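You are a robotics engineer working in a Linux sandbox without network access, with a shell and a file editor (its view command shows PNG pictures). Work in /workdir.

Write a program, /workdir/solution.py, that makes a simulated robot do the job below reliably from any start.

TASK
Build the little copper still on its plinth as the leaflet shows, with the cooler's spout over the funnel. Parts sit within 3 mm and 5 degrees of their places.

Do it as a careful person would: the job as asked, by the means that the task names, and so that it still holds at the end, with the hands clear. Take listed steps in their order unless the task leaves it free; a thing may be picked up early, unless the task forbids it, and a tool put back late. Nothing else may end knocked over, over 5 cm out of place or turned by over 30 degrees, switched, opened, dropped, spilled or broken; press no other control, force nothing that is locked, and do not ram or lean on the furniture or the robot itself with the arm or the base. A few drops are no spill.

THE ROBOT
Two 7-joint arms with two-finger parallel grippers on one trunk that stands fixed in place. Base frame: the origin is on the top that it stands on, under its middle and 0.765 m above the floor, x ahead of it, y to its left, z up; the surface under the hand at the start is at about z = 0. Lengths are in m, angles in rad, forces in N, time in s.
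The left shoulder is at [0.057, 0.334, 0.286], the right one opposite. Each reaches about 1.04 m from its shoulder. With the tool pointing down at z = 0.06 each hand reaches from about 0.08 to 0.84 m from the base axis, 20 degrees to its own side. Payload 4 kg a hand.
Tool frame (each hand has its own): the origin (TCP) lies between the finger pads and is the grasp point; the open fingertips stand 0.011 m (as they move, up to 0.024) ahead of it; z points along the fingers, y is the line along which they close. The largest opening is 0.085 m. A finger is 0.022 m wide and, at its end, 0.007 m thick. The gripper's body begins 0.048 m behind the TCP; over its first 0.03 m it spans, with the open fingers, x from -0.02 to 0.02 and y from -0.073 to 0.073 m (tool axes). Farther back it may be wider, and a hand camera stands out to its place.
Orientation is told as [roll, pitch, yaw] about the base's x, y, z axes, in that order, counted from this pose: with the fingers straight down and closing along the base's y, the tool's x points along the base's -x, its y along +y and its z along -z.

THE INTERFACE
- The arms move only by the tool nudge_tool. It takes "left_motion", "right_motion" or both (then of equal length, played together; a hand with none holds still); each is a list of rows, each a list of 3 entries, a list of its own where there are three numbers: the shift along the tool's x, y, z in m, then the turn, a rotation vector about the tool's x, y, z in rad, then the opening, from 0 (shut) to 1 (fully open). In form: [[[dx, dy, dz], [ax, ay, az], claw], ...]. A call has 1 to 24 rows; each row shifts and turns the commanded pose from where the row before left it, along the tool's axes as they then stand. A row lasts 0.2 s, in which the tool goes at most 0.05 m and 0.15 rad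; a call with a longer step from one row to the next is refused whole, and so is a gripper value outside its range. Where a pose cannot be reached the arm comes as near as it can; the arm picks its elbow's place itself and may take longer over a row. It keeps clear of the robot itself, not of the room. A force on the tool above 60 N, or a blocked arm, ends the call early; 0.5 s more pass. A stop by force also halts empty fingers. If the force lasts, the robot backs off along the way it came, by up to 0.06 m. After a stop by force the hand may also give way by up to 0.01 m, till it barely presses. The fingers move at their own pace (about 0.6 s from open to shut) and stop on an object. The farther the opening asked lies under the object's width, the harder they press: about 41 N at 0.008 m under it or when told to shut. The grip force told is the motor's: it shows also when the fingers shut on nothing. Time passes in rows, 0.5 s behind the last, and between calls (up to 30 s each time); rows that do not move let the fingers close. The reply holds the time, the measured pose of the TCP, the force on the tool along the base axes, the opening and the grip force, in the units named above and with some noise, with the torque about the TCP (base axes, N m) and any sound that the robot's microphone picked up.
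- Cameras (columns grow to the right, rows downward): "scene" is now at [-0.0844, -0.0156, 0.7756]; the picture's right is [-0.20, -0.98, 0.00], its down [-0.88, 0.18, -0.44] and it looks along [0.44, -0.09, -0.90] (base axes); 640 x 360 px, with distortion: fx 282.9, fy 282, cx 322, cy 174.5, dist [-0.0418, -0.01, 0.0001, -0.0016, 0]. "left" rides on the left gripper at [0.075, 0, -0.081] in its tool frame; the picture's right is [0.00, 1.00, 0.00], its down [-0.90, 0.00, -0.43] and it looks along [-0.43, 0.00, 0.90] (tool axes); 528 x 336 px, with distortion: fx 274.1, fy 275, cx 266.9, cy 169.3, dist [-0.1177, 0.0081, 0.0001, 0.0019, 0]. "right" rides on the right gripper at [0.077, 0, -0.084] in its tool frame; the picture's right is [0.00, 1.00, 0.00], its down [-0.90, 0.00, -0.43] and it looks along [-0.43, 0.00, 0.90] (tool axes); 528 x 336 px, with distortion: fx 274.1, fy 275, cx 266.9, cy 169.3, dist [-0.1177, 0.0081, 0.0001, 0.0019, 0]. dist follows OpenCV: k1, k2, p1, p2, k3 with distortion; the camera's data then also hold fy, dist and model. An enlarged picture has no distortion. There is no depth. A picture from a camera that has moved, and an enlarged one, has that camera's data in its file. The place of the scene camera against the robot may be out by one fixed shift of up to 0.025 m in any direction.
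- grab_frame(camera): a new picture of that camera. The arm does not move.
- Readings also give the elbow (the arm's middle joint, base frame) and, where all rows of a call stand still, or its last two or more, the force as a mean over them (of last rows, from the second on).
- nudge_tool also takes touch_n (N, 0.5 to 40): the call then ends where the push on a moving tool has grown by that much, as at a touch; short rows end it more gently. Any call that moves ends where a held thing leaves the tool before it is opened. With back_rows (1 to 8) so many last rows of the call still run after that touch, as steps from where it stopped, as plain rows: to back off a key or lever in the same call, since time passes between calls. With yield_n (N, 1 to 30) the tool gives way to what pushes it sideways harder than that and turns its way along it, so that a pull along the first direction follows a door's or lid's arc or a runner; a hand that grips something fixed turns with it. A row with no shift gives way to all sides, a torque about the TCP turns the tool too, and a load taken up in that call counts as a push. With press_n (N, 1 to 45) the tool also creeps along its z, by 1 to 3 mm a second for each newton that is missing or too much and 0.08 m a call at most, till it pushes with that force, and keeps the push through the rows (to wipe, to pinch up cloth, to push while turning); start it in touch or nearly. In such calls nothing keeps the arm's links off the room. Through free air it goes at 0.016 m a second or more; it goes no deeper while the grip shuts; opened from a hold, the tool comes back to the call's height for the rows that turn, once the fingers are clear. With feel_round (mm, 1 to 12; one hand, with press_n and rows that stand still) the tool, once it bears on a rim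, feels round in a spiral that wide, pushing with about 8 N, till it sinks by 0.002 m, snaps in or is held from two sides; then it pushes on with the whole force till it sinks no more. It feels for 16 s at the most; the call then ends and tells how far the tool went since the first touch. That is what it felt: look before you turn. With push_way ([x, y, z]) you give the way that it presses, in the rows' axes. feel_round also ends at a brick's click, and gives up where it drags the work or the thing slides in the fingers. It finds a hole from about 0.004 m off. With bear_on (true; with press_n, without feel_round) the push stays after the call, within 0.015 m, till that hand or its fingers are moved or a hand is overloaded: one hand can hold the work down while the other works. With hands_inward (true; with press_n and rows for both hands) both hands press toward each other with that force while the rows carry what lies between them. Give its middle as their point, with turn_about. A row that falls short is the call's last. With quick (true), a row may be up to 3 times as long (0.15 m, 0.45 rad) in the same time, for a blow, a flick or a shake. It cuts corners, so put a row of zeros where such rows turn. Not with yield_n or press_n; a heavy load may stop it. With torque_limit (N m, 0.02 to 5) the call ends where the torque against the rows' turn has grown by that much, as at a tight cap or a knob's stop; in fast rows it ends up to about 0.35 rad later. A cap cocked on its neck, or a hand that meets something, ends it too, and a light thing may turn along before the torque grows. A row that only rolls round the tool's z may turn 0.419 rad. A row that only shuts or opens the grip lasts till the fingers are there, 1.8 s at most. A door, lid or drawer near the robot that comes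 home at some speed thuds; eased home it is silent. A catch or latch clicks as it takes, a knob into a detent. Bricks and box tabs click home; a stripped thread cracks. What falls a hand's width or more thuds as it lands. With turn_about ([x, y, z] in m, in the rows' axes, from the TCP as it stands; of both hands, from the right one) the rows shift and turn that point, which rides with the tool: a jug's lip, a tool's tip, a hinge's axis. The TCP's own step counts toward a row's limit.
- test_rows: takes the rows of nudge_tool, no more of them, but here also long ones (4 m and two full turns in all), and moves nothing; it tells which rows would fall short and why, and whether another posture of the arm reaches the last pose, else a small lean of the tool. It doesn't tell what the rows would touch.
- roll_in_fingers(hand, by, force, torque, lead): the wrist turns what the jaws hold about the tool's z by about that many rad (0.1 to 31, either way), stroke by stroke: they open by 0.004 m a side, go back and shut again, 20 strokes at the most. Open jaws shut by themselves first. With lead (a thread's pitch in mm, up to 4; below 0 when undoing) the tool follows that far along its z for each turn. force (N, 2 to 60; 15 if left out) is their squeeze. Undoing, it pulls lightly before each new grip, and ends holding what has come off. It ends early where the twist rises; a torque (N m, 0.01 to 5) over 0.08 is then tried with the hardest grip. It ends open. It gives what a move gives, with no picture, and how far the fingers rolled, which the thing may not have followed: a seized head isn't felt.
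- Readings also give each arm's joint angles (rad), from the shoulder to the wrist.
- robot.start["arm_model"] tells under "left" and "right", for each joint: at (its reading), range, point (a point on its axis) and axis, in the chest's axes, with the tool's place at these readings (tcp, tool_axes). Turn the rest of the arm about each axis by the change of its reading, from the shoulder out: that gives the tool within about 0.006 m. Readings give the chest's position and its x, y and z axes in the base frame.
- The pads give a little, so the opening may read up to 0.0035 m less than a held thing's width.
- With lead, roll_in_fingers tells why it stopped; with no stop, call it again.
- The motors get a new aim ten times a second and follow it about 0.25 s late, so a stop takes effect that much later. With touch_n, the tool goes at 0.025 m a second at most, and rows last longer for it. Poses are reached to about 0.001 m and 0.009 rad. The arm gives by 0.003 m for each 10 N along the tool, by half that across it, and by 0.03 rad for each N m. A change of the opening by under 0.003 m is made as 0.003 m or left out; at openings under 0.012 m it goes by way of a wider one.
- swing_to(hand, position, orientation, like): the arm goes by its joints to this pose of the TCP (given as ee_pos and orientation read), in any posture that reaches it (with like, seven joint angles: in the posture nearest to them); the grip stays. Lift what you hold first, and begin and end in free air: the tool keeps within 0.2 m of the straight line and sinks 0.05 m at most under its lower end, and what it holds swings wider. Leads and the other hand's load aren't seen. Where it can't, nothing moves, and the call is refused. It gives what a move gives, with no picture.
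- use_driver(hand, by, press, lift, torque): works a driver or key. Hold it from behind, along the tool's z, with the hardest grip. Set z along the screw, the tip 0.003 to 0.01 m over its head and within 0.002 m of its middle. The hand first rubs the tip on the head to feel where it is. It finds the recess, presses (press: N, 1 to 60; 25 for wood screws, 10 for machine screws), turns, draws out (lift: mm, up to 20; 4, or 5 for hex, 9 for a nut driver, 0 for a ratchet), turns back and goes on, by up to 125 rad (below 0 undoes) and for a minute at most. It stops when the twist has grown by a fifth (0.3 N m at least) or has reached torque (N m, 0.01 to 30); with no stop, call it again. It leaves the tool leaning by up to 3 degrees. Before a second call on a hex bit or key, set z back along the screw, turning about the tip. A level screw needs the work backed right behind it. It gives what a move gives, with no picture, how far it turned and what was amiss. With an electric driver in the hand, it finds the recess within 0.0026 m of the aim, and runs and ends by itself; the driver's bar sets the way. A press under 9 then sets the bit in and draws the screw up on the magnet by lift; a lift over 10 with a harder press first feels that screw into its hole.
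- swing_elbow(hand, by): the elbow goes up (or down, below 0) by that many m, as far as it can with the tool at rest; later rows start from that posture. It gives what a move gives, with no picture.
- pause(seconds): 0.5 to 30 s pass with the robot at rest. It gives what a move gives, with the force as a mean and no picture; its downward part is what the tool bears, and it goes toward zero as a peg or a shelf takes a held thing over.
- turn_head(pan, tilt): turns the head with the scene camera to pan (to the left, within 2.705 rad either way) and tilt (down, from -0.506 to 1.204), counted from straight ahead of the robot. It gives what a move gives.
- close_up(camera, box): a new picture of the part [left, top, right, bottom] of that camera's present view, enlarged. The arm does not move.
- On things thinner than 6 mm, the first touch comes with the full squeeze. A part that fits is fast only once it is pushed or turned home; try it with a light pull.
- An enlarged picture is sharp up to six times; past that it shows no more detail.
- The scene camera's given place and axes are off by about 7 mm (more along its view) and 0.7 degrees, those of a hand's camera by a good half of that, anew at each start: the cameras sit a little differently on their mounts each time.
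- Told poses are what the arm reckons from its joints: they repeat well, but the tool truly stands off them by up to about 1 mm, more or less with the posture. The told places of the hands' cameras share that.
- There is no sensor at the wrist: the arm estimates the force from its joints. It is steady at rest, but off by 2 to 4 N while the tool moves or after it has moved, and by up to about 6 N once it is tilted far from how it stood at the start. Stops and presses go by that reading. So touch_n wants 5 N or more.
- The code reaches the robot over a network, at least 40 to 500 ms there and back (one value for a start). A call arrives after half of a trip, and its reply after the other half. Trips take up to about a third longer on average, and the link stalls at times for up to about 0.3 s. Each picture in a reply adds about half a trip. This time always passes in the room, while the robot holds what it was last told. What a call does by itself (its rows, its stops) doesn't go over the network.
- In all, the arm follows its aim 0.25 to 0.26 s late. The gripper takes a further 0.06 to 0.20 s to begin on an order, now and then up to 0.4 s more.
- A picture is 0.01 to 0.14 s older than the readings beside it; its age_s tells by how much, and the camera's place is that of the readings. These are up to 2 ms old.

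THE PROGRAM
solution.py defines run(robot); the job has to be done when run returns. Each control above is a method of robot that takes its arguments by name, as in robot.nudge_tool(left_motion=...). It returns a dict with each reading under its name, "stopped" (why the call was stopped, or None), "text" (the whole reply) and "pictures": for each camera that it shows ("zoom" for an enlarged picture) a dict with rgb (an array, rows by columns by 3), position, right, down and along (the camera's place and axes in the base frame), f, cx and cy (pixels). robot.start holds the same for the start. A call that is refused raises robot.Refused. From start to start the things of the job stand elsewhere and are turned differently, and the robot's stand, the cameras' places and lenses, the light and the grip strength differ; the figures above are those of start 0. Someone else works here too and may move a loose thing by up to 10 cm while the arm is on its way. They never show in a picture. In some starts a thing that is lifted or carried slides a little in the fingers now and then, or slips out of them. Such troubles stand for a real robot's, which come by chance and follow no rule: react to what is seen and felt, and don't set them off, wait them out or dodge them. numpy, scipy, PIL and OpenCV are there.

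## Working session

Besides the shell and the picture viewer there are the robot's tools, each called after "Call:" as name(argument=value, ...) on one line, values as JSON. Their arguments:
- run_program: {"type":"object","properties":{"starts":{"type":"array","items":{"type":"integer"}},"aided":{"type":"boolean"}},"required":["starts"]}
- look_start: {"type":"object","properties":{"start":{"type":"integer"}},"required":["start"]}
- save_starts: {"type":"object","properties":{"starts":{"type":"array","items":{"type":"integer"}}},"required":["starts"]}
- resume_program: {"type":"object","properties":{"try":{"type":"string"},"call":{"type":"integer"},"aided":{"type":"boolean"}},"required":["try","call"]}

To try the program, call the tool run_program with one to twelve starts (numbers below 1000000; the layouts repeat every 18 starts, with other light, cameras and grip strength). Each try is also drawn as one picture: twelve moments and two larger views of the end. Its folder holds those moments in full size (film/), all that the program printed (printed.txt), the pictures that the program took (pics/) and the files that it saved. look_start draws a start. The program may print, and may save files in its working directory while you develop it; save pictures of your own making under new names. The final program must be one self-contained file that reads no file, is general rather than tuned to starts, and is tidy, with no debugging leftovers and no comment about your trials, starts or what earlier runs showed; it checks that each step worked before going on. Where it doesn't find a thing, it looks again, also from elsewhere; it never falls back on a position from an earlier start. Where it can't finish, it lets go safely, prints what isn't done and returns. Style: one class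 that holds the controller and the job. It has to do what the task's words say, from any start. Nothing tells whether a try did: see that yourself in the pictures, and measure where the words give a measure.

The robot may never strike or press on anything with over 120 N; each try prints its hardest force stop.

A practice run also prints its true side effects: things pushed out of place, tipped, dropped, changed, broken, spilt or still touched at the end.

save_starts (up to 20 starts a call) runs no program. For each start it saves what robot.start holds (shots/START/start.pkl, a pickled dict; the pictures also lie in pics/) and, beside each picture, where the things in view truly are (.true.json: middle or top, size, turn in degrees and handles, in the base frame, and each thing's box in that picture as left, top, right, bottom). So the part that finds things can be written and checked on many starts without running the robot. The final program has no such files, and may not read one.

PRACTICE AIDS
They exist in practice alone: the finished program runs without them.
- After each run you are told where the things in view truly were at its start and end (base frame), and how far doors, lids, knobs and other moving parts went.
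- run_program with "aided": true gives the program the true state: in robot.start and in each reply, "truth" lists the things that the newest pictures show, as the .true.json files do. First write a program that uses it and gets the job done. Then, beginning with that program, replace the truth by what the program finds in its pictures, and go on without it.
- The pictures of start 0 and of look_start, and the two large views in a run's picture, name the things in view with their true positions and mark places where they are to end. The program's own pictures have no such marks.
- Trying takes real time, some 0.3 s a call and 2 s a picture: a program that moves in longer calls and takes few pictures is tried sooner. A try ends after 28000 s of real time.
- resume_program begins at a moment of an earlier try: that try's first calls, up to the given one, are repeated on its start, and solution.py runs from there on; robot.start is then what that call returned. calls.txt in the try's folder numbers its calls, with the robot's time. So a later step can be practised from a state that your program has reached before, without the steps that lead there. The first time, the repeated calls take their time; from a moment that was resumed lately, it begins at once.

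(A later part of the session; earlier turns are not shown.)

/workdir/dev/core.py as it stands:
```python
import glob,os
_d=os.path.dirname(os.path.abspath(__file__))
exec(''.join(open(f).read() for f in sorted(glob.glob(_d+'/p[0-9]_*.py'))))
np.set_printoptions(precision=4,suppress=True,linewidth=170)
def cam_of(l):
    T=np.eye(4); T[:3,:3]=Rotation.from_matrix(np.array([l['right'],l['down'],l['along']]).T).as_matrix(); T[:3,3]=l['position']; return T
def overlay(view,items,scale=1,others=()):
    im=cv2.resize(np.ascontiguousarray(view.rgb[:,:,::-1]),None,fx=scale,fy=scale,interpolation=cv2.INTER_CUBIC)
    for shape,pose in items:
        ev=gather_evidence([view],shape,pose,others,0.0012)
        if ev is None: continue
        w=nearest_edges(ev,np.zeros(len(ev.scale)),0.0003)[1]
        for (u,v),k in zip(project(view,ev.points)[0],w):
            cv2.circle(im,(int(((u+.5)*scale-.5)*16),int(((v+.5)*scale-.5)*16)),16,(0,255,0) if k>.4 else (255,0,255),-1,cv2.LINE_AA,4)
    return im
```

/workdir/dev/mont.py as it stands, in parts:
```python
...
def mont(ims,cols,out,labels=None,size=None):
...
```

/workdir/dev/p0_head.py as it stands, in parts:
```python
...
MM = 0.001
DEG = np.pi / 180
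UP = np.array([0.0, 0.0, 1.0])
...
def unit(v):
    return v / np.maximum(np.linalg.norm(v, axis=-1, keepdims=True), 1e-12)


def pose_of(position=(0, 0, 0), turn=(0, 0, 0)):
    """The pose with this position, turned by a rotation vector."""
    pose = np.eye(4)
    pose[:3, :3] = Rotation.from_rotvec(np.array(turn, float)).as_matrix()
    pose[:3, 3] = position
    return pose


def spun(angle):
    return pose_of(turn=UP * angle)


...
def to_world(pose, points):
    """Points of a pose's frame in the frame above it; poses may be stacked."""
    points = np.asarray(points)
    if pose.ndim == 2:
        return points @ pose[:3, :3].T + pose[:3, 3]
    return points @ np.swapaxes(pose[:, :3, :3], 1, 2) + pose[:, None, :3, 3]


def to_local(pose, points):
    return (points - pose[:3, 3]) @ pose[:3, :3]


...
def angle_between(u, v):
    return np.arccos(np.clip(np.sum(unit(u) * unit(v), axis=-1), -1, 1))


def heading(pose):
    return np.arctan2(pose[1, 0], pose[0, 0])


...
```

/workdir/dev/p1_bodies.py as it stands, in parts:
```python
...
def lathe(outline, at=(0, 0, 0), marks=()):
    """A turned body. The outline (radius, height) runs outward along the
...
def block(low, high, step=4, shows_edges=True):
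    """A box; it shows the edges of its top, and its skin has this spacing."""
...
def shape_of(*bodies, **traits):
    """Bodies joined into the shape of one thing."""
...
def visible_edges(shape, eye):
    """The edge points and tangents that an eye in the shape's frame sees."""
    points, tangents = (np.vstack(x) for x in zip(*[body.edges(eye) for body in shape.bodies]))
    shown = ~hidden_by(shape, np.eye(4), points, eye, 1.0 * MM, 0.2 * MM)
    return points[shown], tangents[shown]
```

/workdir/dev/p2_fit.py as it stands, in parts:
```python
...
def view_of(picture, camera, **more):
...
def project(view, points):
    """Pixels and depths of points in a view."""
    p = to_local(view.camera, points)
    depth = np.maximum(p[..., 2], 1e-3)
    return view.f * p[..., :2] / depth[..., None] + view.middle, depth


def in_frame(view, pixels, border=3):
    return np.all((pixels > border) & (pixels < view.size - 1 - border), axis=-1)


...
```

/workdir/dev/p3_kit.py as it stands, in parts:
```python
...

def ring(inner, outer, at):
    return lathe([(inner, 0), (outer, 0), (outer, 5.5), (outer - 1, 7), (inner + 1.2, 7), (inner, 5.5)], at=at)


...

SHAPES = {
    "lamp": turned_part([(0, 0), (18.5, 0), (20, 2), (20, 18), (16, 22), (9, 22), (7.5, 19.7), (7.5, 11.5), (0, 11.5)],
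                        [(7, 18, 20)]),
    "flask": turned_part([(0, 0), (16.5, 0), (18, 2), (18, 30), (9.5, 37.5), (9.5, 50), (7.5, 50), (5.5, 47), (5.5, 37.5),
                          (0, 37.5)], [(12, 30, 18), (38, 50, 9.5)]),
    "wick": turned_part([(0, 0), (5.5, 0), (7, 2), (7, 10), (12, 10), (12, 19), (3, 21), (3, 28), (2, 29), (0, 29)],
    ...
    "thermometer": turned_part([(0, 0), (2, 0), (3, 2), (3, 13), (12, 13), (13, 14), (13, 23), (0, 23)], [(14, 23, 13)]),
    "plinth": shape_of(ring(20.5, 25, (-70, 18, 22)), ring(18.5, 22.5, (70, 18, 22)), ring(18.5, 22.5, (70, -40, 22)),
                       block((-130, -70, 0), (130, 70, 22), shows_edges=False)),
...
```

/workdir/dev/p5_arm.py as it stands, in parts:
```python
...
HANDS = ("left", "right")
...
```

View /tmp/a.png

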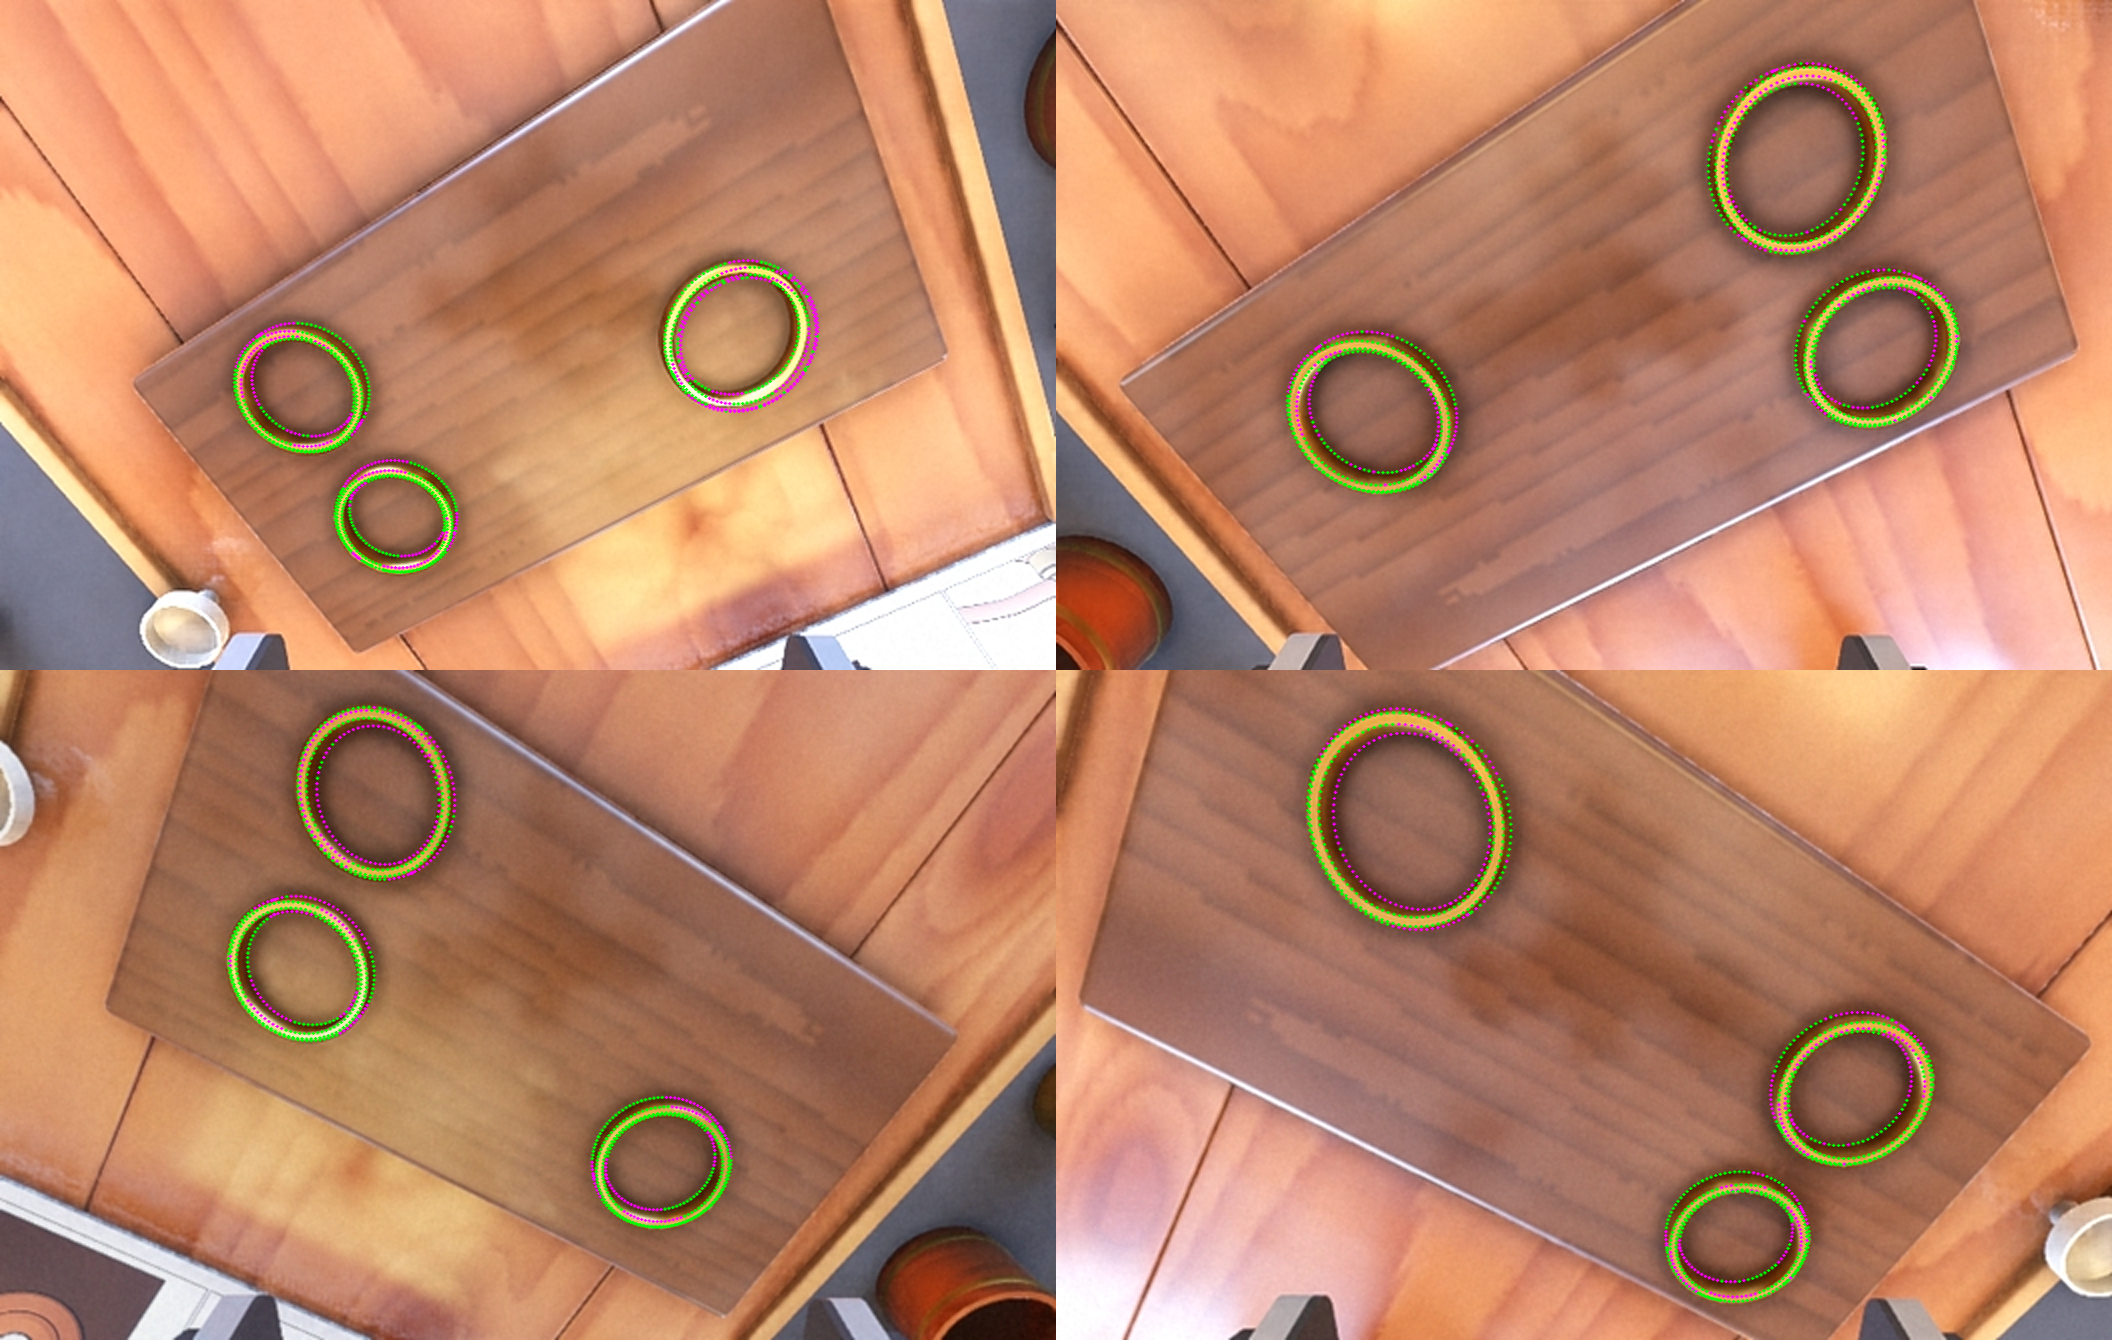

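```bash
cd /workdir && cat > dev/ringfit.py <<'E'
import sys; sys.path.insert(0,'dev')
from core import *; from mont import mont; import pickle
from scipy.optimize import least_squares
D=pickle.load(open('runs/007_start0/log.pkl','rb')); L=[l for l in D['log'] if l['tag']=='cal' or 0]
V=[view_of(l,cam_of(l),hand=l['hand']) for l in L]
G=[cv2.GaussianBlur(l['rgb'][:,:,:2].astype(np.float32).sum(2),(0,0),0.6) for l in L]
# params: mounts 12, rings (x,y,rin,rout)*3, z, fscale 2
p=np.r_[np.zeros(12),[0.302,0.088,.0215,.0245, 0.302,-0.052,.0195,.0225, 0.244,-0.052,.0195,.0225],0.029,0,0]
A=np.linspace(0,2*np.pi,60,endpoint=False); C=np.c_[np.cos(A),np.sin(A),0*A]
def proj(p,v,k,j):
    h=HANDS.index(v.hand); cam=v.camera@pose_of(p[6*h:6*h+3],p[6*h+3:6*h+6]); x,y,a,b=p[12+4*k:16+4*k]
    q=to_local(cam,np.array([x,y,p[24]])+C*(a,b)[j]); return v.f*(1+p[25+h])*q[:,:2]/q[:,2:]+v.middle
def measure(p,R,off=None):
    out=[]
    for i,(v,g) in enumerate(zip(V,G)):
        for k in range(3):
            mid=(proj(p,v,k,0)+proj(p,v,k,1))/2; c=mid.mean(0)
            t=np.roll(mid,-1,0)-np.roll(mid,1,0); n=unit(np.c_[t[:,1],-t[:,0]]); n*=np.sign(np.sum(n*(mid-c),1))[:,None]
            s=np.arange(-R,R+.01,.25); pr=cv2.remap(g,(mid[:,None]+s[:,None]*n[:,None]).astype(np.float32),None,cv2.INTER_CUBIC)
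            d=np.gradient(pr,axis=1)
            for j,sg in enumerate((1,-1)):
                b=(sg*d).argmax(1); ok=(b>0)&(b<len(s)-1)&in_frame(v,mid,R+2)
                out.append((i,k,j,mid+n*s[b][:,None],n,ok))
    return out
def res(p,M,fw):
    return np.r_[np.concatenate([(np.sum((proj(p,V[i],k,j)-q)*n,1)*ok) for i,k,j,q,n,ok in M]),p[25:]*fw]
for it,R in enumerate((14,12,8,6,5,5,5)):
    M=measure(p,R); r=least_squares(res,p,args=(M,1e6),loss='cauchy',f_scale=max(0.4,R-6),x_scale=1e-3); p=r.x; print(R,np.median(np.abs(r.fun)))
for fw in (1e6,0):
    r=least_squares(res,p,args=(M,fw),loss='cauchy',f_scale=.4,x_scale=1e-3); q=r.x*1000
    print(np.median(np.abs(r.fun)),'\n',q[:12].reshape(2,6),'\n',q[12:24].reshape(3,4),q[24:])
    print(np.linalg.norm(q[12:14]-q[16:18]),np.linalg.norm(q[20:22]-q[16:18]))
    f=r.fun[:-2].reshape(len(V),6,60); 
    for i in range(len(V)):
        n=np.concatenate([m[4] for m in M[6*i:6*i+6]]); print(i,np.linalg.lstsq(n,np.clip(f[i].ravel(),-1.5,1.5))[0])
pickle.dump(p,open('/tmp/ringp.pkl','wb'))
ims=[]
for i in (3,8,7):
  for k in range(3):
    c=proj(p,V[i],k,0).mean(0).astype(int); im=cv2.getRectSubPix(np.ascontiguousarray(L[i]['rgb'][:,:,::-1]),(120,130),tuple(map(float,c))); ims.append(cv2.resize(im,None,fx=4,fy=4,interpolation=cv2.INTER_CUBIC))
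mont(ims,3,'/tmp/a.png')
E
python3 dev/ringfit.py
```

```text
14 0.8318196058548015
12 0.3049875578206044
8 0.300708348759282
6 0.26754237304310335
5 0.2671823430271618
5 0.26359064530735354
5 0.26219250587101617
0.2621951871268545 
 [[  0.2484  -1.7209 -13.8108   4.6962   7.1884 -18.0832]
 [ -1.5277   0.0971  -2.1026  -1.9072   9.578  -19.6162]] 
 [[303.5181  83.1801  21.4671  23.9944]
 [306.3804 -57.191   19.5213  21.996 ]
 [248.1735 -58.4148  19.5329  21.9942]] [27.8531  0.     -0.    ]
140.40030178726104 58.219778570551775
0 [0.2407 0.4323]
1 [-0.2282  0.2822]
2 [-0.0742  0.3599]
3 [-0.0967 -0.1993]
4 [-0.0601 -0.3392]
5 [0.1804 0.1005]
6 [-0.4268 -0.1435]
7 [-0.1674 -0.0645]
8 [0.3249 0.305 ]
9 [ 0.0203 -0.0004]
0.26557602948210507 
 [[  0.2236  -1.6316 -14.4224   4.7144   7.2561 -18.023 ]
 [ -1.4454   0.1311  -1.0088  -2.0838   9.2932 -19.6389]] 
 [[303.5572  83.2634  21.4907  24.0203]
 [306.4151 -57.2976  19.55    22.0272]
 [248.1286 -58.5188  19.5604  22.0232]] [27.9205  1.0141 -6.4685]
140.59003532412396 58.299288618481704
0 [0.2338 0.4422]
1 [-0.2283  0.2693]
2 [-0.0796  0.373 ]
3 [-0.1008 -0.1945]
4 [-0.0342 -0.3653]
5 [0.1519 0.0998]
6 [-0.431 -0.156]
7 [-0.1199 -0.0726]
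8 [0.289  0.2311]
9 [0.0254 0.0492]
```

View /tmp/a.png

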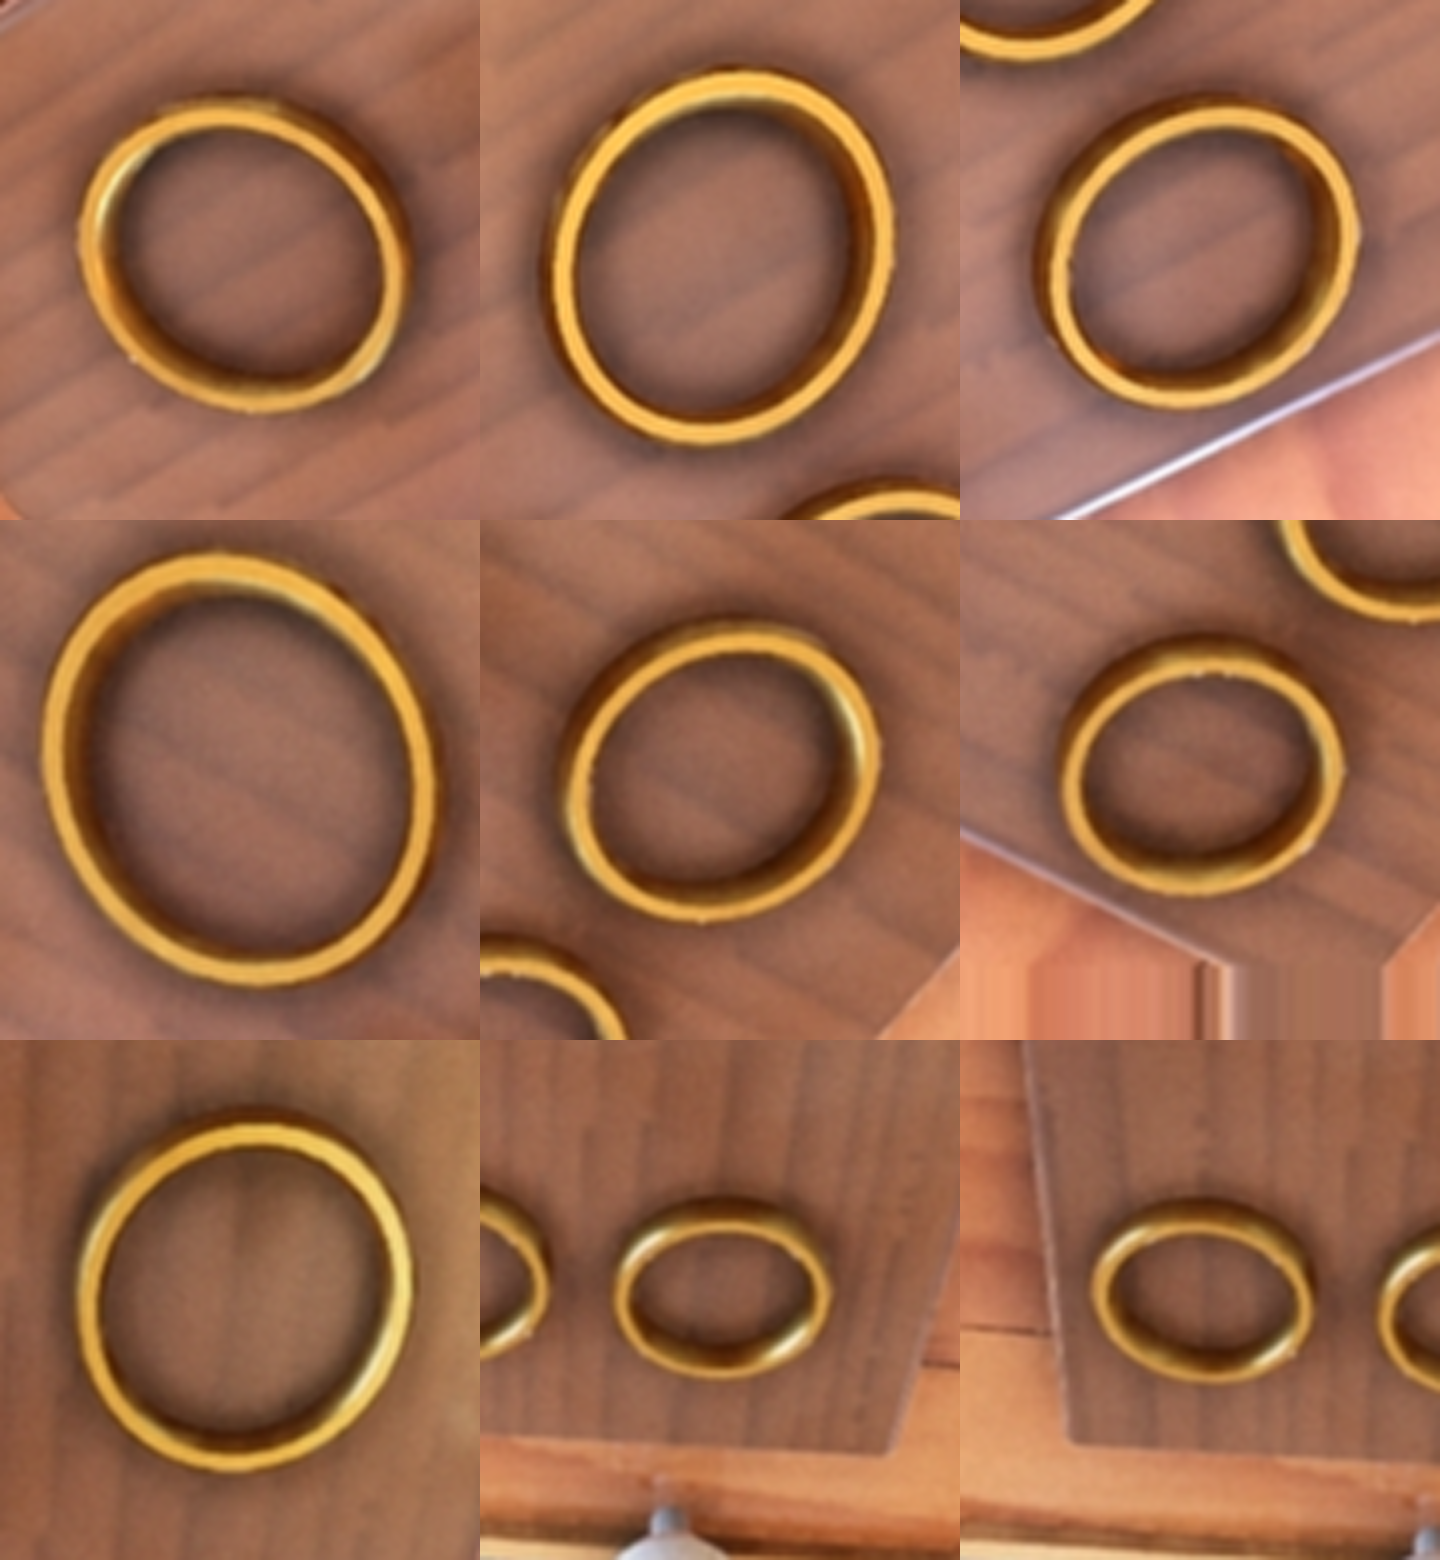

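```bash
cd /workdir && sed -i "s/if l\['tag'\]=='cal' or 0\]/if l['tag']=='cal']; L+=[D['log'][i] for i in (0,11,14,16,20,30,35,37)]/; s/^p=np.r_\[np.zeros(12).*/p=np.r_[0,-.0017,-.0138,.005,.007,-.01,-.0015,0,-.002,-.002,.0095,-.01,[0.3045,0.083,.0215,.0245, 0.3055,-0.057,.0195,.0225, 0.247,-0.058,.0195,.0225],0.029,0,0]/; s/(14,12,8,6,5,5,5)/(8,8,7,6,5,5,5)/" dev/ringfit.py && python3 dev/ringfit.py
```

```text
8 0.2868491496841389
8 0.28654132308987945
7 0.27827466713003357
6 0.2757402585011695
5 0.27124034302016903
5 0.27409134165859206
5 0.27241485379691777
0.2724148161012725 
 [[  0.7713  -2.4472 -12.7739   2.7227   2.8814  -5.3504]
 [ -0.5421   0.0119  -1.0375  -1.3683   3.1785  -8.0894]] 
 [[304.277   82.6517  21.3486  23.9646]
 [305.3277 -57.2479  19.411   21.9354]
 [247.3288 -57.6686  19.4112  21.946 ]] [27.6574  0.      0.    ]
139.90352765039788 58.000397243655655
0 [0.2549 0.4514]
1 [-0.3994  0.3948]
2 [0.0284 0.2591]
3 [-0.2095 -0.1451]
4 [-0.0182 -0.3746]
5 [0.2695 0.1022]
6 [-0.5367 -0.2294]
7 [-0.0427 -0.0499]
8 [0.1556 0.2872]
9 [0.2433 0.0438]
10 [0.1568 0.3527]
11 [-0.0214 -0.1366]
12 [-0.0068  0.3992]
13 [ 0.0139 -0.2996]
14 [0.1666 0.2458]
15 [-0.1862 -0.0867]
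16 [-0.1785  0.1465]
17 [0.129  0.0436]
0.2698894393263172 
 [[  0.8023  -2.313  -13.4343   3.1505   2.7382  -5.3453]
 [ -0.5542   0.1006  -1.5739  -1.0388   3.2414  -8.1497]] 
 [[304.2791  82.672   21.3543  23.9741]
 [305.3333 -57.2742  19.4195  21.9457]
 [247.3114 -57.6928  19.4159  21.9556]] [27.6324  2.428   2.076 ]
139.9501195142279 58.02332319715084
0 [0.2525 0.4304]
1 [-0.365  0.404]
2 [0.0341 0.271 ]
3 [-0.2467 -0.1454]
4 [ 0.0075 -0.3726]
5 [0.2873 0.1057]
6 [-0.5408 -0.2297]
7 [-0.064  -0.0311]
8 [0.1657 0.3093]
9 [0.2459 0.0542]
10 [0.1491 0.3424]
11 [ 0.0524 -0.1644]
12 [-0.0593  0.403 ]
13 [ 0.0282 -0.3022]
14 [0.1673 0.2399]
15 [-0.1973 -0.1084]
16 [-0.1444  0.1596]
17 [0.1263 0.0453]
```

```bash
cd /workdir && cat > /tmp/v.py <<'E'
import sys; sys.path.insert(0,'dev')
from core import *; from mont import mont; import pickle
D=pickle.load(open('runs/007_start0/log.pkl','rb')); L=D['log']; p=pickle.load(open('/tmp/ringp.pkl','rb'))
def V(i):
    l=L[i]; h=HANDS.index(l['hand']); return view_of(l,cam_of(l)@pose_of(p[6*h:6*h+3],p[6*h+3:6*h+6]))
def ortho(idx,x0,x1,y0,y1,z,s=3):
    X,Y=np.meshgrid(np.arange(x1,x0,-1/s),np.arange(y1,y0,-1/s),indexing='ij'); P=np.stack([X,Y,0*X+z],-1)*MM
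    st=[]
    for i in idx:
        v=V(i); px=project(v,P)[0]; im=cv2.remap(v.rgb[:,:,::-1].copy(),px.astype(np.float32),None,cv2.INTER_CUBIC).astype(np.float32); im[~in_frame(v,px)]=np.nan; st.append(im)
    im=np.nan_to_num(np.nanmedian(st,0)).astype(np.uint8)
    for x in range(x0+20-x0%20,x1,20):
        cv2.putText(im,str(x),(2,int((x1-x)*s)+4),0,.4,(0,0,0)); 
        for y in range(y0+20-y0%20,y1,20): cv2.circle(im,(int((y1-y)*s),int((x1-x)*s)),1,(0,255,0),-1)
    for y in range(y0+20-y0%20,y1,20): cv2.putText(im,str(y),(int((y1-y)*s)-12,12),0,.4,(0,0,0))
    return im
mont([ortho([6,7,9,10,12,13,15,17,18],150,470,150,420,7.5),ortho([26,27,28,31,32,33,34,36,39],150,470,-410,-140,7.5)],2,'/tmp/a.png')
E
python3 /tmp/v.py 2>/dev/null
```

```text
(no output)
```

View /tmp/a.png

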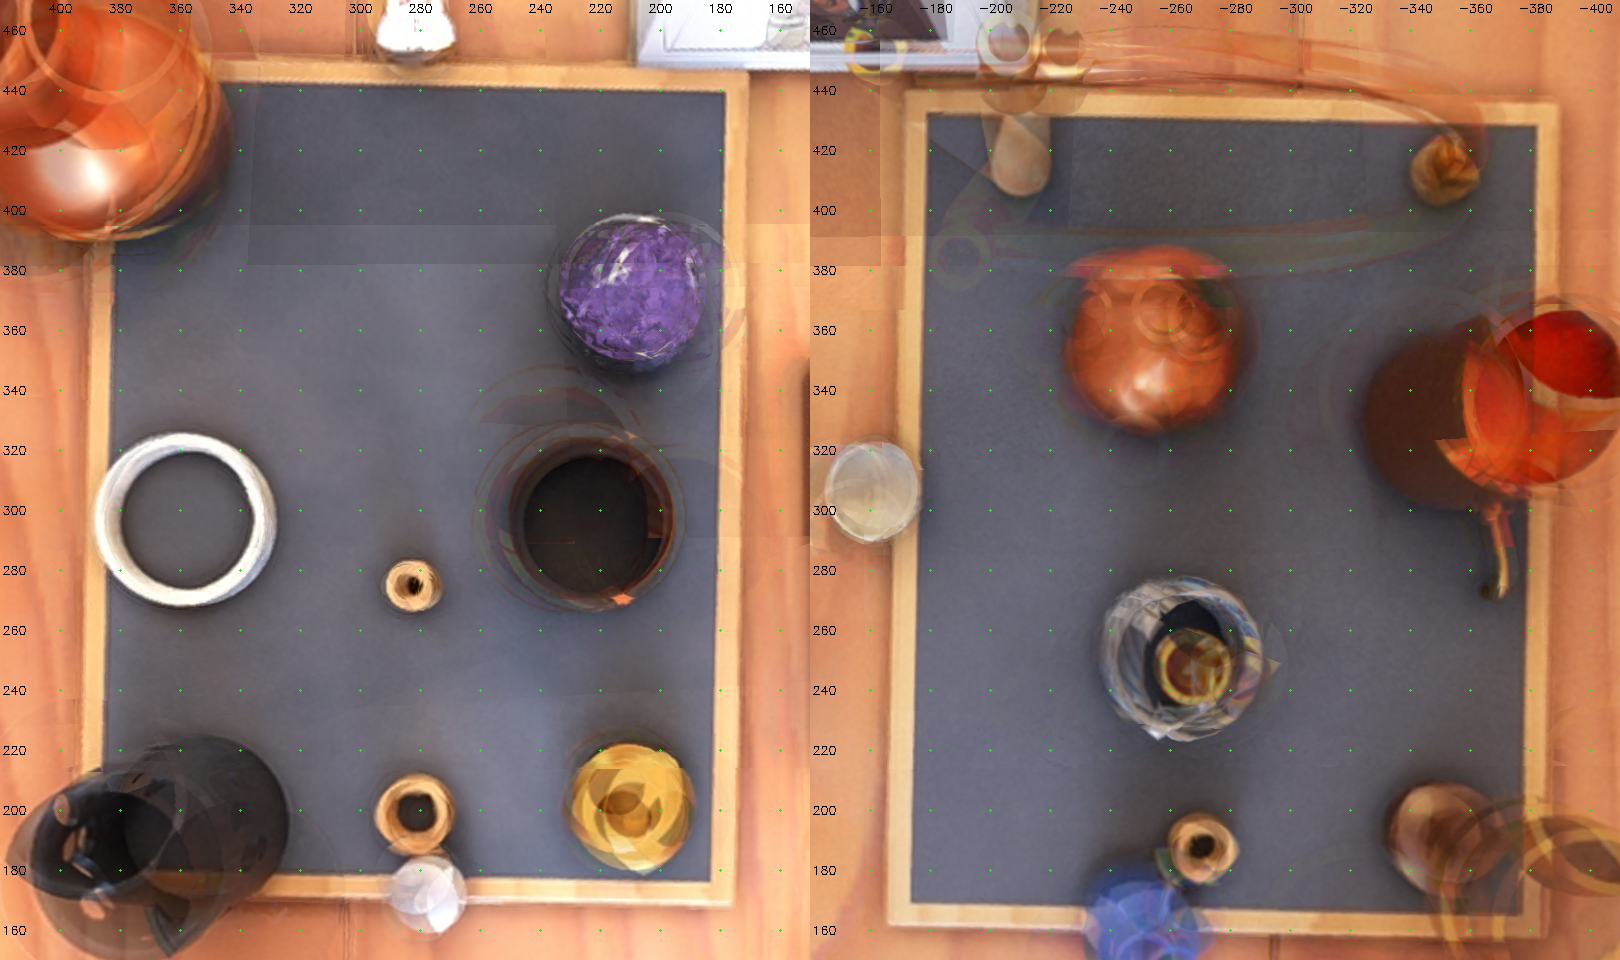

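```bash
cd /workdir && python3 - <<'E'
import re
s=open('dev/p3_kit.py').read()
s=s[:s.index('def ring(')]+'''def ring(bore, x, y):
    return lathe([(bore, 0), (bore + 4.5, 0), (bore + 4.5, 4), (bore + 3.45, 6.3), (bore + 0.9, 6.3), (bore, 4.5)], at=(x, y, 22))


def tray_shape(*bushes):
    """A tray with its mat and its bushes (x, y, bore, radius, height)."""
    return shape_of(block((-140, -110, 0), (140, 110, 7.9), 6), block((-132, -102, 0), (132, 102, 8), 6),
                    *[lathe([(bore, 0), (radius, 0), (radius, height), (bore + 1.5, height), (bore, height - 2)], at=(x, y, 8))
                      for x, y, bore, radius, height in bushes])


'''+s[s.index('SHAPES = {'):s.index('    "plinth"')]+'''    "plinth": shape_of(ring(20.5, -65, 21), ring(18.5, 75, 21), ring(18.5, 75, -37),
                       block((-130, -70, 0), (130, 70, 22), 8, shows_edges=False)),
    "boiler tray": tray_shape((-110, 0, 7.5, 12.5, 10), (-34, 0, 3.5, 8.5, 13)),
    "cooler tray": tray_shape((-110, 6, 5.5, 10.5, 12), (114, 70, 5.5, 10, 63), (114, -70, 5.5, 10, 11)),
}
'''
open('dev/p3_kit.py','w').write(s)
E
cat > dev/p4_search.py <<'E'

# ------------------------------------------------------------------ search
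# Templates of a shape's edges are slid over the pictures, each laid onto one
# level plane, a tile of the table at a time.

CELL, TILE = 2 * MM, 16
TABLE_LOW, TABLE_HIGH = np.array([0.04, -0.54]), np.array([0.62, 0.54])
BINS, TEMPLATE_POINTS, SIGHT_STEP = 8, 72, 10 * DEG


def edge_response(view):
    """For each pixel and direction, how much more than by chance an edge runs close by."""
    if view.response is None:
        xx, xy, yy = np.moveaxis(view.tensor, -1, 0)
        angle, slope = 0.5 * np.arctan2(2 * xy, xx - yy), np.sqrt(0.5 * (xx + yy + np.hypot(xx - yy, 2 * xy)))
        rows, columns = np.indices(slope.shape, np.float32)
        beside = [cv2.remap(slope, columns + k * np.cos(angle), rows + k * np.sin(angle), cv2.INTER_LINEAR) for k in (-1, 1)]
        strength = (slope >= np.maximum(*beside)) * slope ** 2 / (slope ** 2 + (2 * EDGE_CONTRAST) ** 2)
        layers = []
        for k in range(BINS):
            match = strength * np.sin(angle - k * np.pi / BINS).astype(np.float32) ** 16
            near = cv2.GaussianBlur(cv2.dilate(match, np.ones((3, 3))), (0, 0), 1.0)
            layers.append(near - cv2.blur(near, (31, 31)))
        view.response = np.array(layers)
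    return view.response


def templates(shape, eyes):
    """Samples of the shape's edges (point, tangent) for eyes given from its centre."""
    def template(polar, azimuth):
        if (polar, azimuth) not in shape.templates:
            if shape.round and azimuth:
                found = template(polar, 0) @ spun(azimuth * SIGHT_STEP)[:3, :3].T
            else:
                sight = Rotation.from_euler("yz", [polar * SIGHT_STEP + 0.01, azimuth * SIGHT_STEP]).apply(UP)
                found = np.stack(visible_edges(shape, shape.centre + 0.35 * sight), axis=1)
                found = np.resize(found[np.random.default_rng(0).permutation(len(found))], (TEMPLATE_POINTS, 2, 3))
            shape.templates[polar, azimuth] = found
        return shape.templates[polar, azimuth]

    steps = np.c_[angle_between(eyes, UP), np.arctan2(eyes[:, 1], eyes[:, 0]) % (2 * np.pi)] / SIGHT_STEP
    return np.array([template(*key) for key in np.round(steps).astype(int).tolist()])


def orientations(tilts, yaw_step=None):
    """Orientations with these tilts (degrees) toward all sides, and all yaws if they matter."""
    yaws = np.arange(0, 360, yaw_step or 360)
    angles = [(yaw - way, tilt, way) for tilt in tilts for yaw in yaws
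              for way in np.linspace(0, 360, 1 + int(26 * np.sin(tilt * DEG)), endpoint=False)]
    return Rotation.from_euler("zyz", angles, degrees=True).as_matrix()


def search(views, shape, turns, floor, low=TABLE_LOW, high=TABLE_HIGH, slack=2):
    """Likely poses of a shape that rests on a floor in one of these orientations,
    the best first. Each picture may disagree by slack cells."""
    heights = floor - ((shape.skin - shape.centre) @ turns[:, 2].T).min(axis=0)
    plane, span, border = heights.mean(), TILE + 2 * slack, int(shape.reach / CELL) + 50
    tiles = np.ceil((high - low) / (CELL * TILE)).astype(int)
    origin = low - CELL * (border + slack)
    cells = origin + CELL * np.moveaxis(np.indices(tiles * TILE + 2 * border + span), 0, -1)
    sums = {}
    for view in views:
        pixels = project(view, np.dstack([cells, np.full(cells.shape[:2], plane)]))[0].astype(np.float32)
        flat = np.array([100 * cv2.remap(layer, pixels, None, cv2.INTER_LINEAR) for layer in edge_response(view)], np.int16)
        windows = np.lib.stride_tricks.sliding_window_view(flat, (span, span), axis=(1, 2))
        eye = view.camera[:3, 3]
        for tile in np.ndindex(*tiles):
            middle = low + CELL * (TILE * np.array(tile) + (TILE - 1) / 2)
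            pixel, depth = project(view, np.r_[middle, plane])
            if not in_frame(view, pixel, -0.7 * view.f * shape.reach / depth):
                continue
            centres = np.c_[np.tile(middle, (len(turns), 1)), heights]
            edges = templates(shape, np.einsum("nij,ni->nj", turns, eye - centres))
            points = (edges[:, :, 0] - shape.centre) @ turns.transpose(0, 2, 1) + centres[:, None]
            seen = project(view, points)[0]
            along = project(view, points + 1e-4 * edges[:, :, 1] @ turns.transpose(0, 2, 1))[0] - seen
            layer = np.round(np.arctan2(along[..., 1], along[..., 0]) * BINS / np.pi).astype(int) % BINS
            ground = eye[:2] + (points[..., :2] - eye[:2]) * (eye[2] - plane) / np.maximum(eye[2] - points[..., 2:], 0.01)
            at = np.clip(np.round((ground - origin) / CELL - (span - 1) / 2).astype(int), 0, np.array(windows.shape[1:3]) - 1)
            score = windows[layer, at[..., 0], at[..., 1]].sum(axis=1, dtype=np.int16)
            loose = cv2.dilate(score.reshape(-1, span), np.ones((2 * slack + 1,) * 2)).reshape(score.shape)
            score = (0.8 * loose + 0.2 * score).astype(np.float32)[:, slack:slack + TILE, slack:slack + TILE]
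            total, count = sums.get(tile, (0, TEMPLATE_POINTS))
            sums[tile] = total + score, count + in_frame(view, seen).sum(axis=1)

    found = []
    for tile, (total, count) in sums.items():
        score = total.max(axis=(1, 2)) / (100 * count)
        for k in np.argsort(-score)[:3]:
            place = low + CELL * (TILE * np.array(tile) + np.unravel_index(total[k].argmax(), (TILE, TILE)))
            pose = np.eye(4)
            pose[:3] = np.c_[turns[k], np.r_[place, heights[k]] - turns[k] @ shape.centre]
            found.append(Record(pose=pose, score=score[k]))
    return sorted(found, key=lambda f: -f.score)
E
cat > /tmp/v.py <<'E'
import sys; sys.path.insert(0,'dev')
from core import *; from mont import mont; import pickle,time
D=pickle.load(open('runs/007_start0/log.pkl','rb')); L=D['log']; p=pickle.load(open('/tmp/ringp.pkl','rb'))
def V(i):
    l=L[i]; h=HANDS.index(l['hand']); return view_of(l,cam_of(l)@pose_of(p[6*h:6*h+3],p[6*h+3:6*h+6]))
VS=[V(i) for i,l in enumerate(L) if l['tag']=='survey']
T={t['name']:t for l in L for t in l['truth']}
for n,sh in SHAPES.items():
    t0=time.time()
    big=n in('plinth','boiler tray','cooler tray')
    turns=orientations([0],3) if big else orientations([0],5) if n=='pipe' else orientations([0,13,26])
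    f=search(VS,sh,turns,0 if big else 0.005)
    tr=[t for k,t in T.items() if n in k.split()[-2:] and (n!='still')]
    print(n,len(turns),'%.1fs'%(time.time()-t0),tr[0]['centre'] if tr else '')
    seen=[]
    for c in f:
        x=to_world(c.pose,sh.centre)
        if all(np.linalg.norm(x-y)>.02 for y in seen):
            seen.append(x); print('    %.2f'%c.score,x,'tilt %.0f yaw %.0f'%(angle_between(c.pose[:3,2],UP)/DEG,heading(c.pose)/DEG))
            if len(seen)==3: break
E
python3 /tmp/v.py
```

```text
lamp 19 8.6s [0.205, 0.21, 0.019]
    0.36 [0.204 0.21  0.016] tilt 0 yaw 0
    0.26 [ 0.306 -0.06   0.016] tilt 0 yaw 0
    0.26 [ 0.248  -0.058   0.0199] tilt 13 yaw 0
flask 19 3.9s [0.167, -0.247, 0.033]
    0.33 [ 0.166 -0.248  0.03 ] tilt 0 yaw 0
    0.20 [0.37   0.21   0.0331] tilt 13 yaw 1
    0.20 [0.208  0.208  0.0331] tilt 13 yaw 0
wick 19 3.7s [0.178, 0.275, 0.023]
    0.31 [0.176  0.274  0.0195] tilt 0 yaw 0
    0.30 [0.46   0.282  0.0204] tilt 13 yaw 0
    0.27 [0.202  0.278  0.0203] tilt 13 yaw 1
funnel 19 3.8s [0.306, -0.161, 0.015]
    0.47 [ 0.306  -0.162   0.0195] tilt 0 yaw 0
    0.24 [ 0.306 -0.06   0.02 ] tilt 13 yaw -1
    0.23 [0.368 0.202 0.02 ] tilt 13 yaw 0
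stove 19 4.2s [0.197, 0.354, 0.035]
    0.32 [0.196  0.354  0.0315] tilt 0 yaw 0
    0.28 [ 0.33   -0.354   0.0315] tilt 0 yaw 0
    0.25 [0.294  0.222  0.0315] tilt 0 yaw 0
pedestal 19 4.4s [0.194, -0.347, 0.048]
    0.27 [ 0.192 -0.35   0.045] tilt 0 yaw 0
    0.19 [0.44   0.38   0.0482] tilt 26 yaw 0
    0.19 [ 0.33   -0.344   0.0477] tilt 13 yaw -1
boiler 19 4.4s [0.428, 0.383, 0.046]
    0.35 [0.428  0.384  0.0425] tilt 0 yaw 0
    0.14 [ 0.19   -0.356   0.0468] tilt 13 yaw -1
    0.13 [ 0.336 -0.356  0.049] tilt 26 yaw 3
tub 19 7.1s [0.314, -0.354, 0.042]
    0.36 [ 0.328  -0.366   0.0385] tilt 0 yaw 0
    0.16 [0.438  0.364  0.0439] tilt 26 yaw 0
    0.16 [ 0.336 -0.382  0.05 ] tilt 26 yaw 3
seal 19 4.1s [0.298, 0.357, 0.013]
    0.37 [0.294  0.354  0.0095] tilt 0 yaw 0
    0.28 [0.306  0.082  0.0157] tilt 13 yaw -1
    0.25 [0.294  0.224  0.0095] tilt 0 yaw 0
coil 19 7.6s [0.254, -0.258, 0.045]
    0.24 [ 0.254  -0.258   0.0418] tilt 0 yaw 0
    0.17 [0.294 0.342 0.042] tilt 26 yaw -0
    0.17 [0.302  0.084  0.0435] tilt 13 yaw 1
column 19 3.7s [0.296, 0.223, 0.031]
    0.36 [0.294 0.222 0.028] tilt 0 yaw 0
    0.24 [0.196 0.356 0.028] tilt 0 yaw 0
    0.20 [ 0.326  -0.348   0.0335] tilt 13 yaw 1
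basket 19 3.2s [0.369, 0.21, 0.034]
    0.41 [0.368  0.21   0.0305] tilt 0 yaw 0
    0.31 [0.304  0.082  0.0305] tilt 0 yaw 0
    0.30 [ 0.306  -0.058   0.0305] tilt 0 yaw 0
head 19 3.3s [0.353, -0.252, 0.038]
    0.34 [ 0.354  -0.254   0.0345] tilt 0 yaw 0
    0.19 [ 0.25   -0.264   0.0386] tilt 13 yaw -1
    0.19 [0.296  0.222  0.0386] tilt 13 yaw -1
pipe 72 13.8s [0.414, -0.279, 0.051]
    0.24 [ 0.416 -0.282  0.048] tilt 0 yaw -90
    0.16 [ 0.486 -0.21   0.048] tilt 0 yaw 0
    0.16 [ 0.48  -0.24   0.048] tilt 0 yaw -25
thermometer 19 2.9s [0.46, 0.282, 0.012]
    0.37 [ 0.31   -0.162   0.0167] tilt 13 yaw 0
    0.35 [0.46   0.282  0.0165] tilt 0 yaw 0
    0.29 [0.178  0.274  0.0165] tilt 0 yaw 0
plinth 120 37.8s [0.284, 0.018, 0.015]
    0.42 [0.284  0.018  0.0141] tilt 0 yaw -90
    0.28 [0.326  0.008  0.0141] tilt 0 yaw 90
    0.27 [ 0.262  -0.132   0.0141] tilt 0 yaw 87
boiler tray 120 42.3s 
    0.28 [0.31   0.28   0.0105] tilt 0 yaw 0
    0.18 [0.166  0.282  0.0105] tilt 0 yaw 180
    0.16 [0.092  0.262  0.0105] tilt 0 yaw -171
cooler tray 120 47.1s 
    0.21 [ 0.3    -0.278   0.0355] tilt 0 yaw 0
    0.16 [0.164  0.284  0.0355] tilt 0 yaw 180
    0.15 [0.142  0.27   0.0355] tilt 0 yaw 36
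```

```bash
cd /workdir && cat > /tmp/v.py <<'E'
import json,glob
for s in range(18):
    f=glob.glob(f'shots/{s}/**/*scene*.true.json',recursive=True)[0]
    J=json.load(open(f)); J=J if isinstance(J,list) else J.get('things',J)
    for t in J:
        if 'leaflet' in t['name']: print(s,{k:v for k,v in t.items() if k not in('name','box')},end=' ')
    for t in J:
        if 'pipe' in t['name'] or 'plinth' in t['name']: print(t['centre'][:2],t['yaw'],end=' ')
    print()
import sys; sys.path.insert(0,'dev')
from core import *; from mont import mont; import pickle
D=pickle.load(open('runs/007_start0/log.pkl','rb')); L=D['log']; p=pickle.load(open('/tmp/ringp.pkl','rb'))
def V(i):
    l=L[i]; h=HANDS.index(l['hand']); return view_of(l,cam_of(l)@pose_of(p[6*h:6*h+3],p[6*h+3:6*h+6]))
ims=[cv2.resize(L[i]['rgb'][:,:,::-1],None,fx=1.5,fy=1.5) for i in (7,26,12,33,18,39)]
mont(ims,2,'/tmp/a.png')
E
python3 /tmp/v.py
```

```text
[0.284, 0.018] -90.0 [0.414, -0.279] -91.0 
[0.281, -0.007] -88.0 [0.414, -0.279] -91.0 
[0.275, 0.004] -91.0 [0.414, -0.279] -91.0 
[0.275, -0.046] -91.0 [0.414, -0.329] -91.0 
4 {'centre': [0.545, -0.102, 0.133], 'size': [0.42, 0.193, 0.265], 'yaw': -90.0, 'tilt': 0, 'foot_top_z': [0.0, 0.265]} [0.278, -0.109] -89.0 [0.414, -0.379] -91.0 
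[0.277, 0.019] -84.0 [0.414, -0.279] -91.0 
[0.275, 0.004] -91.0 [0.407, -0.275] -94.0 
[0.275, -0.096] -91.0 [0.414, -0.379] -91.0 
[0.274, 0.06] -97.0 [0.414, -0.229] -91.0 
9 {'centre': [0.59, -0.064, 0.133], 'size': [0.42, 0.193, 0.265], 'yaw': -83.0, 'tilt': 0, 'foot_top_z': [0.0, 0.265]} [0.275, -0.096] -91.0 [0.414, -0.379] -91.0 
[0.278, 0.018] -96.0 [0.414, -0.279] -91.0 
[0.304, 0.002] 71.0 [0.413, -0.271] -89.0 
[0.268, 0.015] -87.0 [0.414, -0.279] -91.0 
[0.275, 0.054] -91.0 [0.413, -0.219] -89.0 
[0.281, 0.01] -90.0 [0.414, -0.279] -91.0 
[0.327, 0.001] -105.0 [0.414, -0.279] -91.0 
[0.279, 0.009] -97.0 [0.414, -0.279] -91.0 
[0.275, 0.054] -91.0 [0.414, -0.229] -91.0 
```

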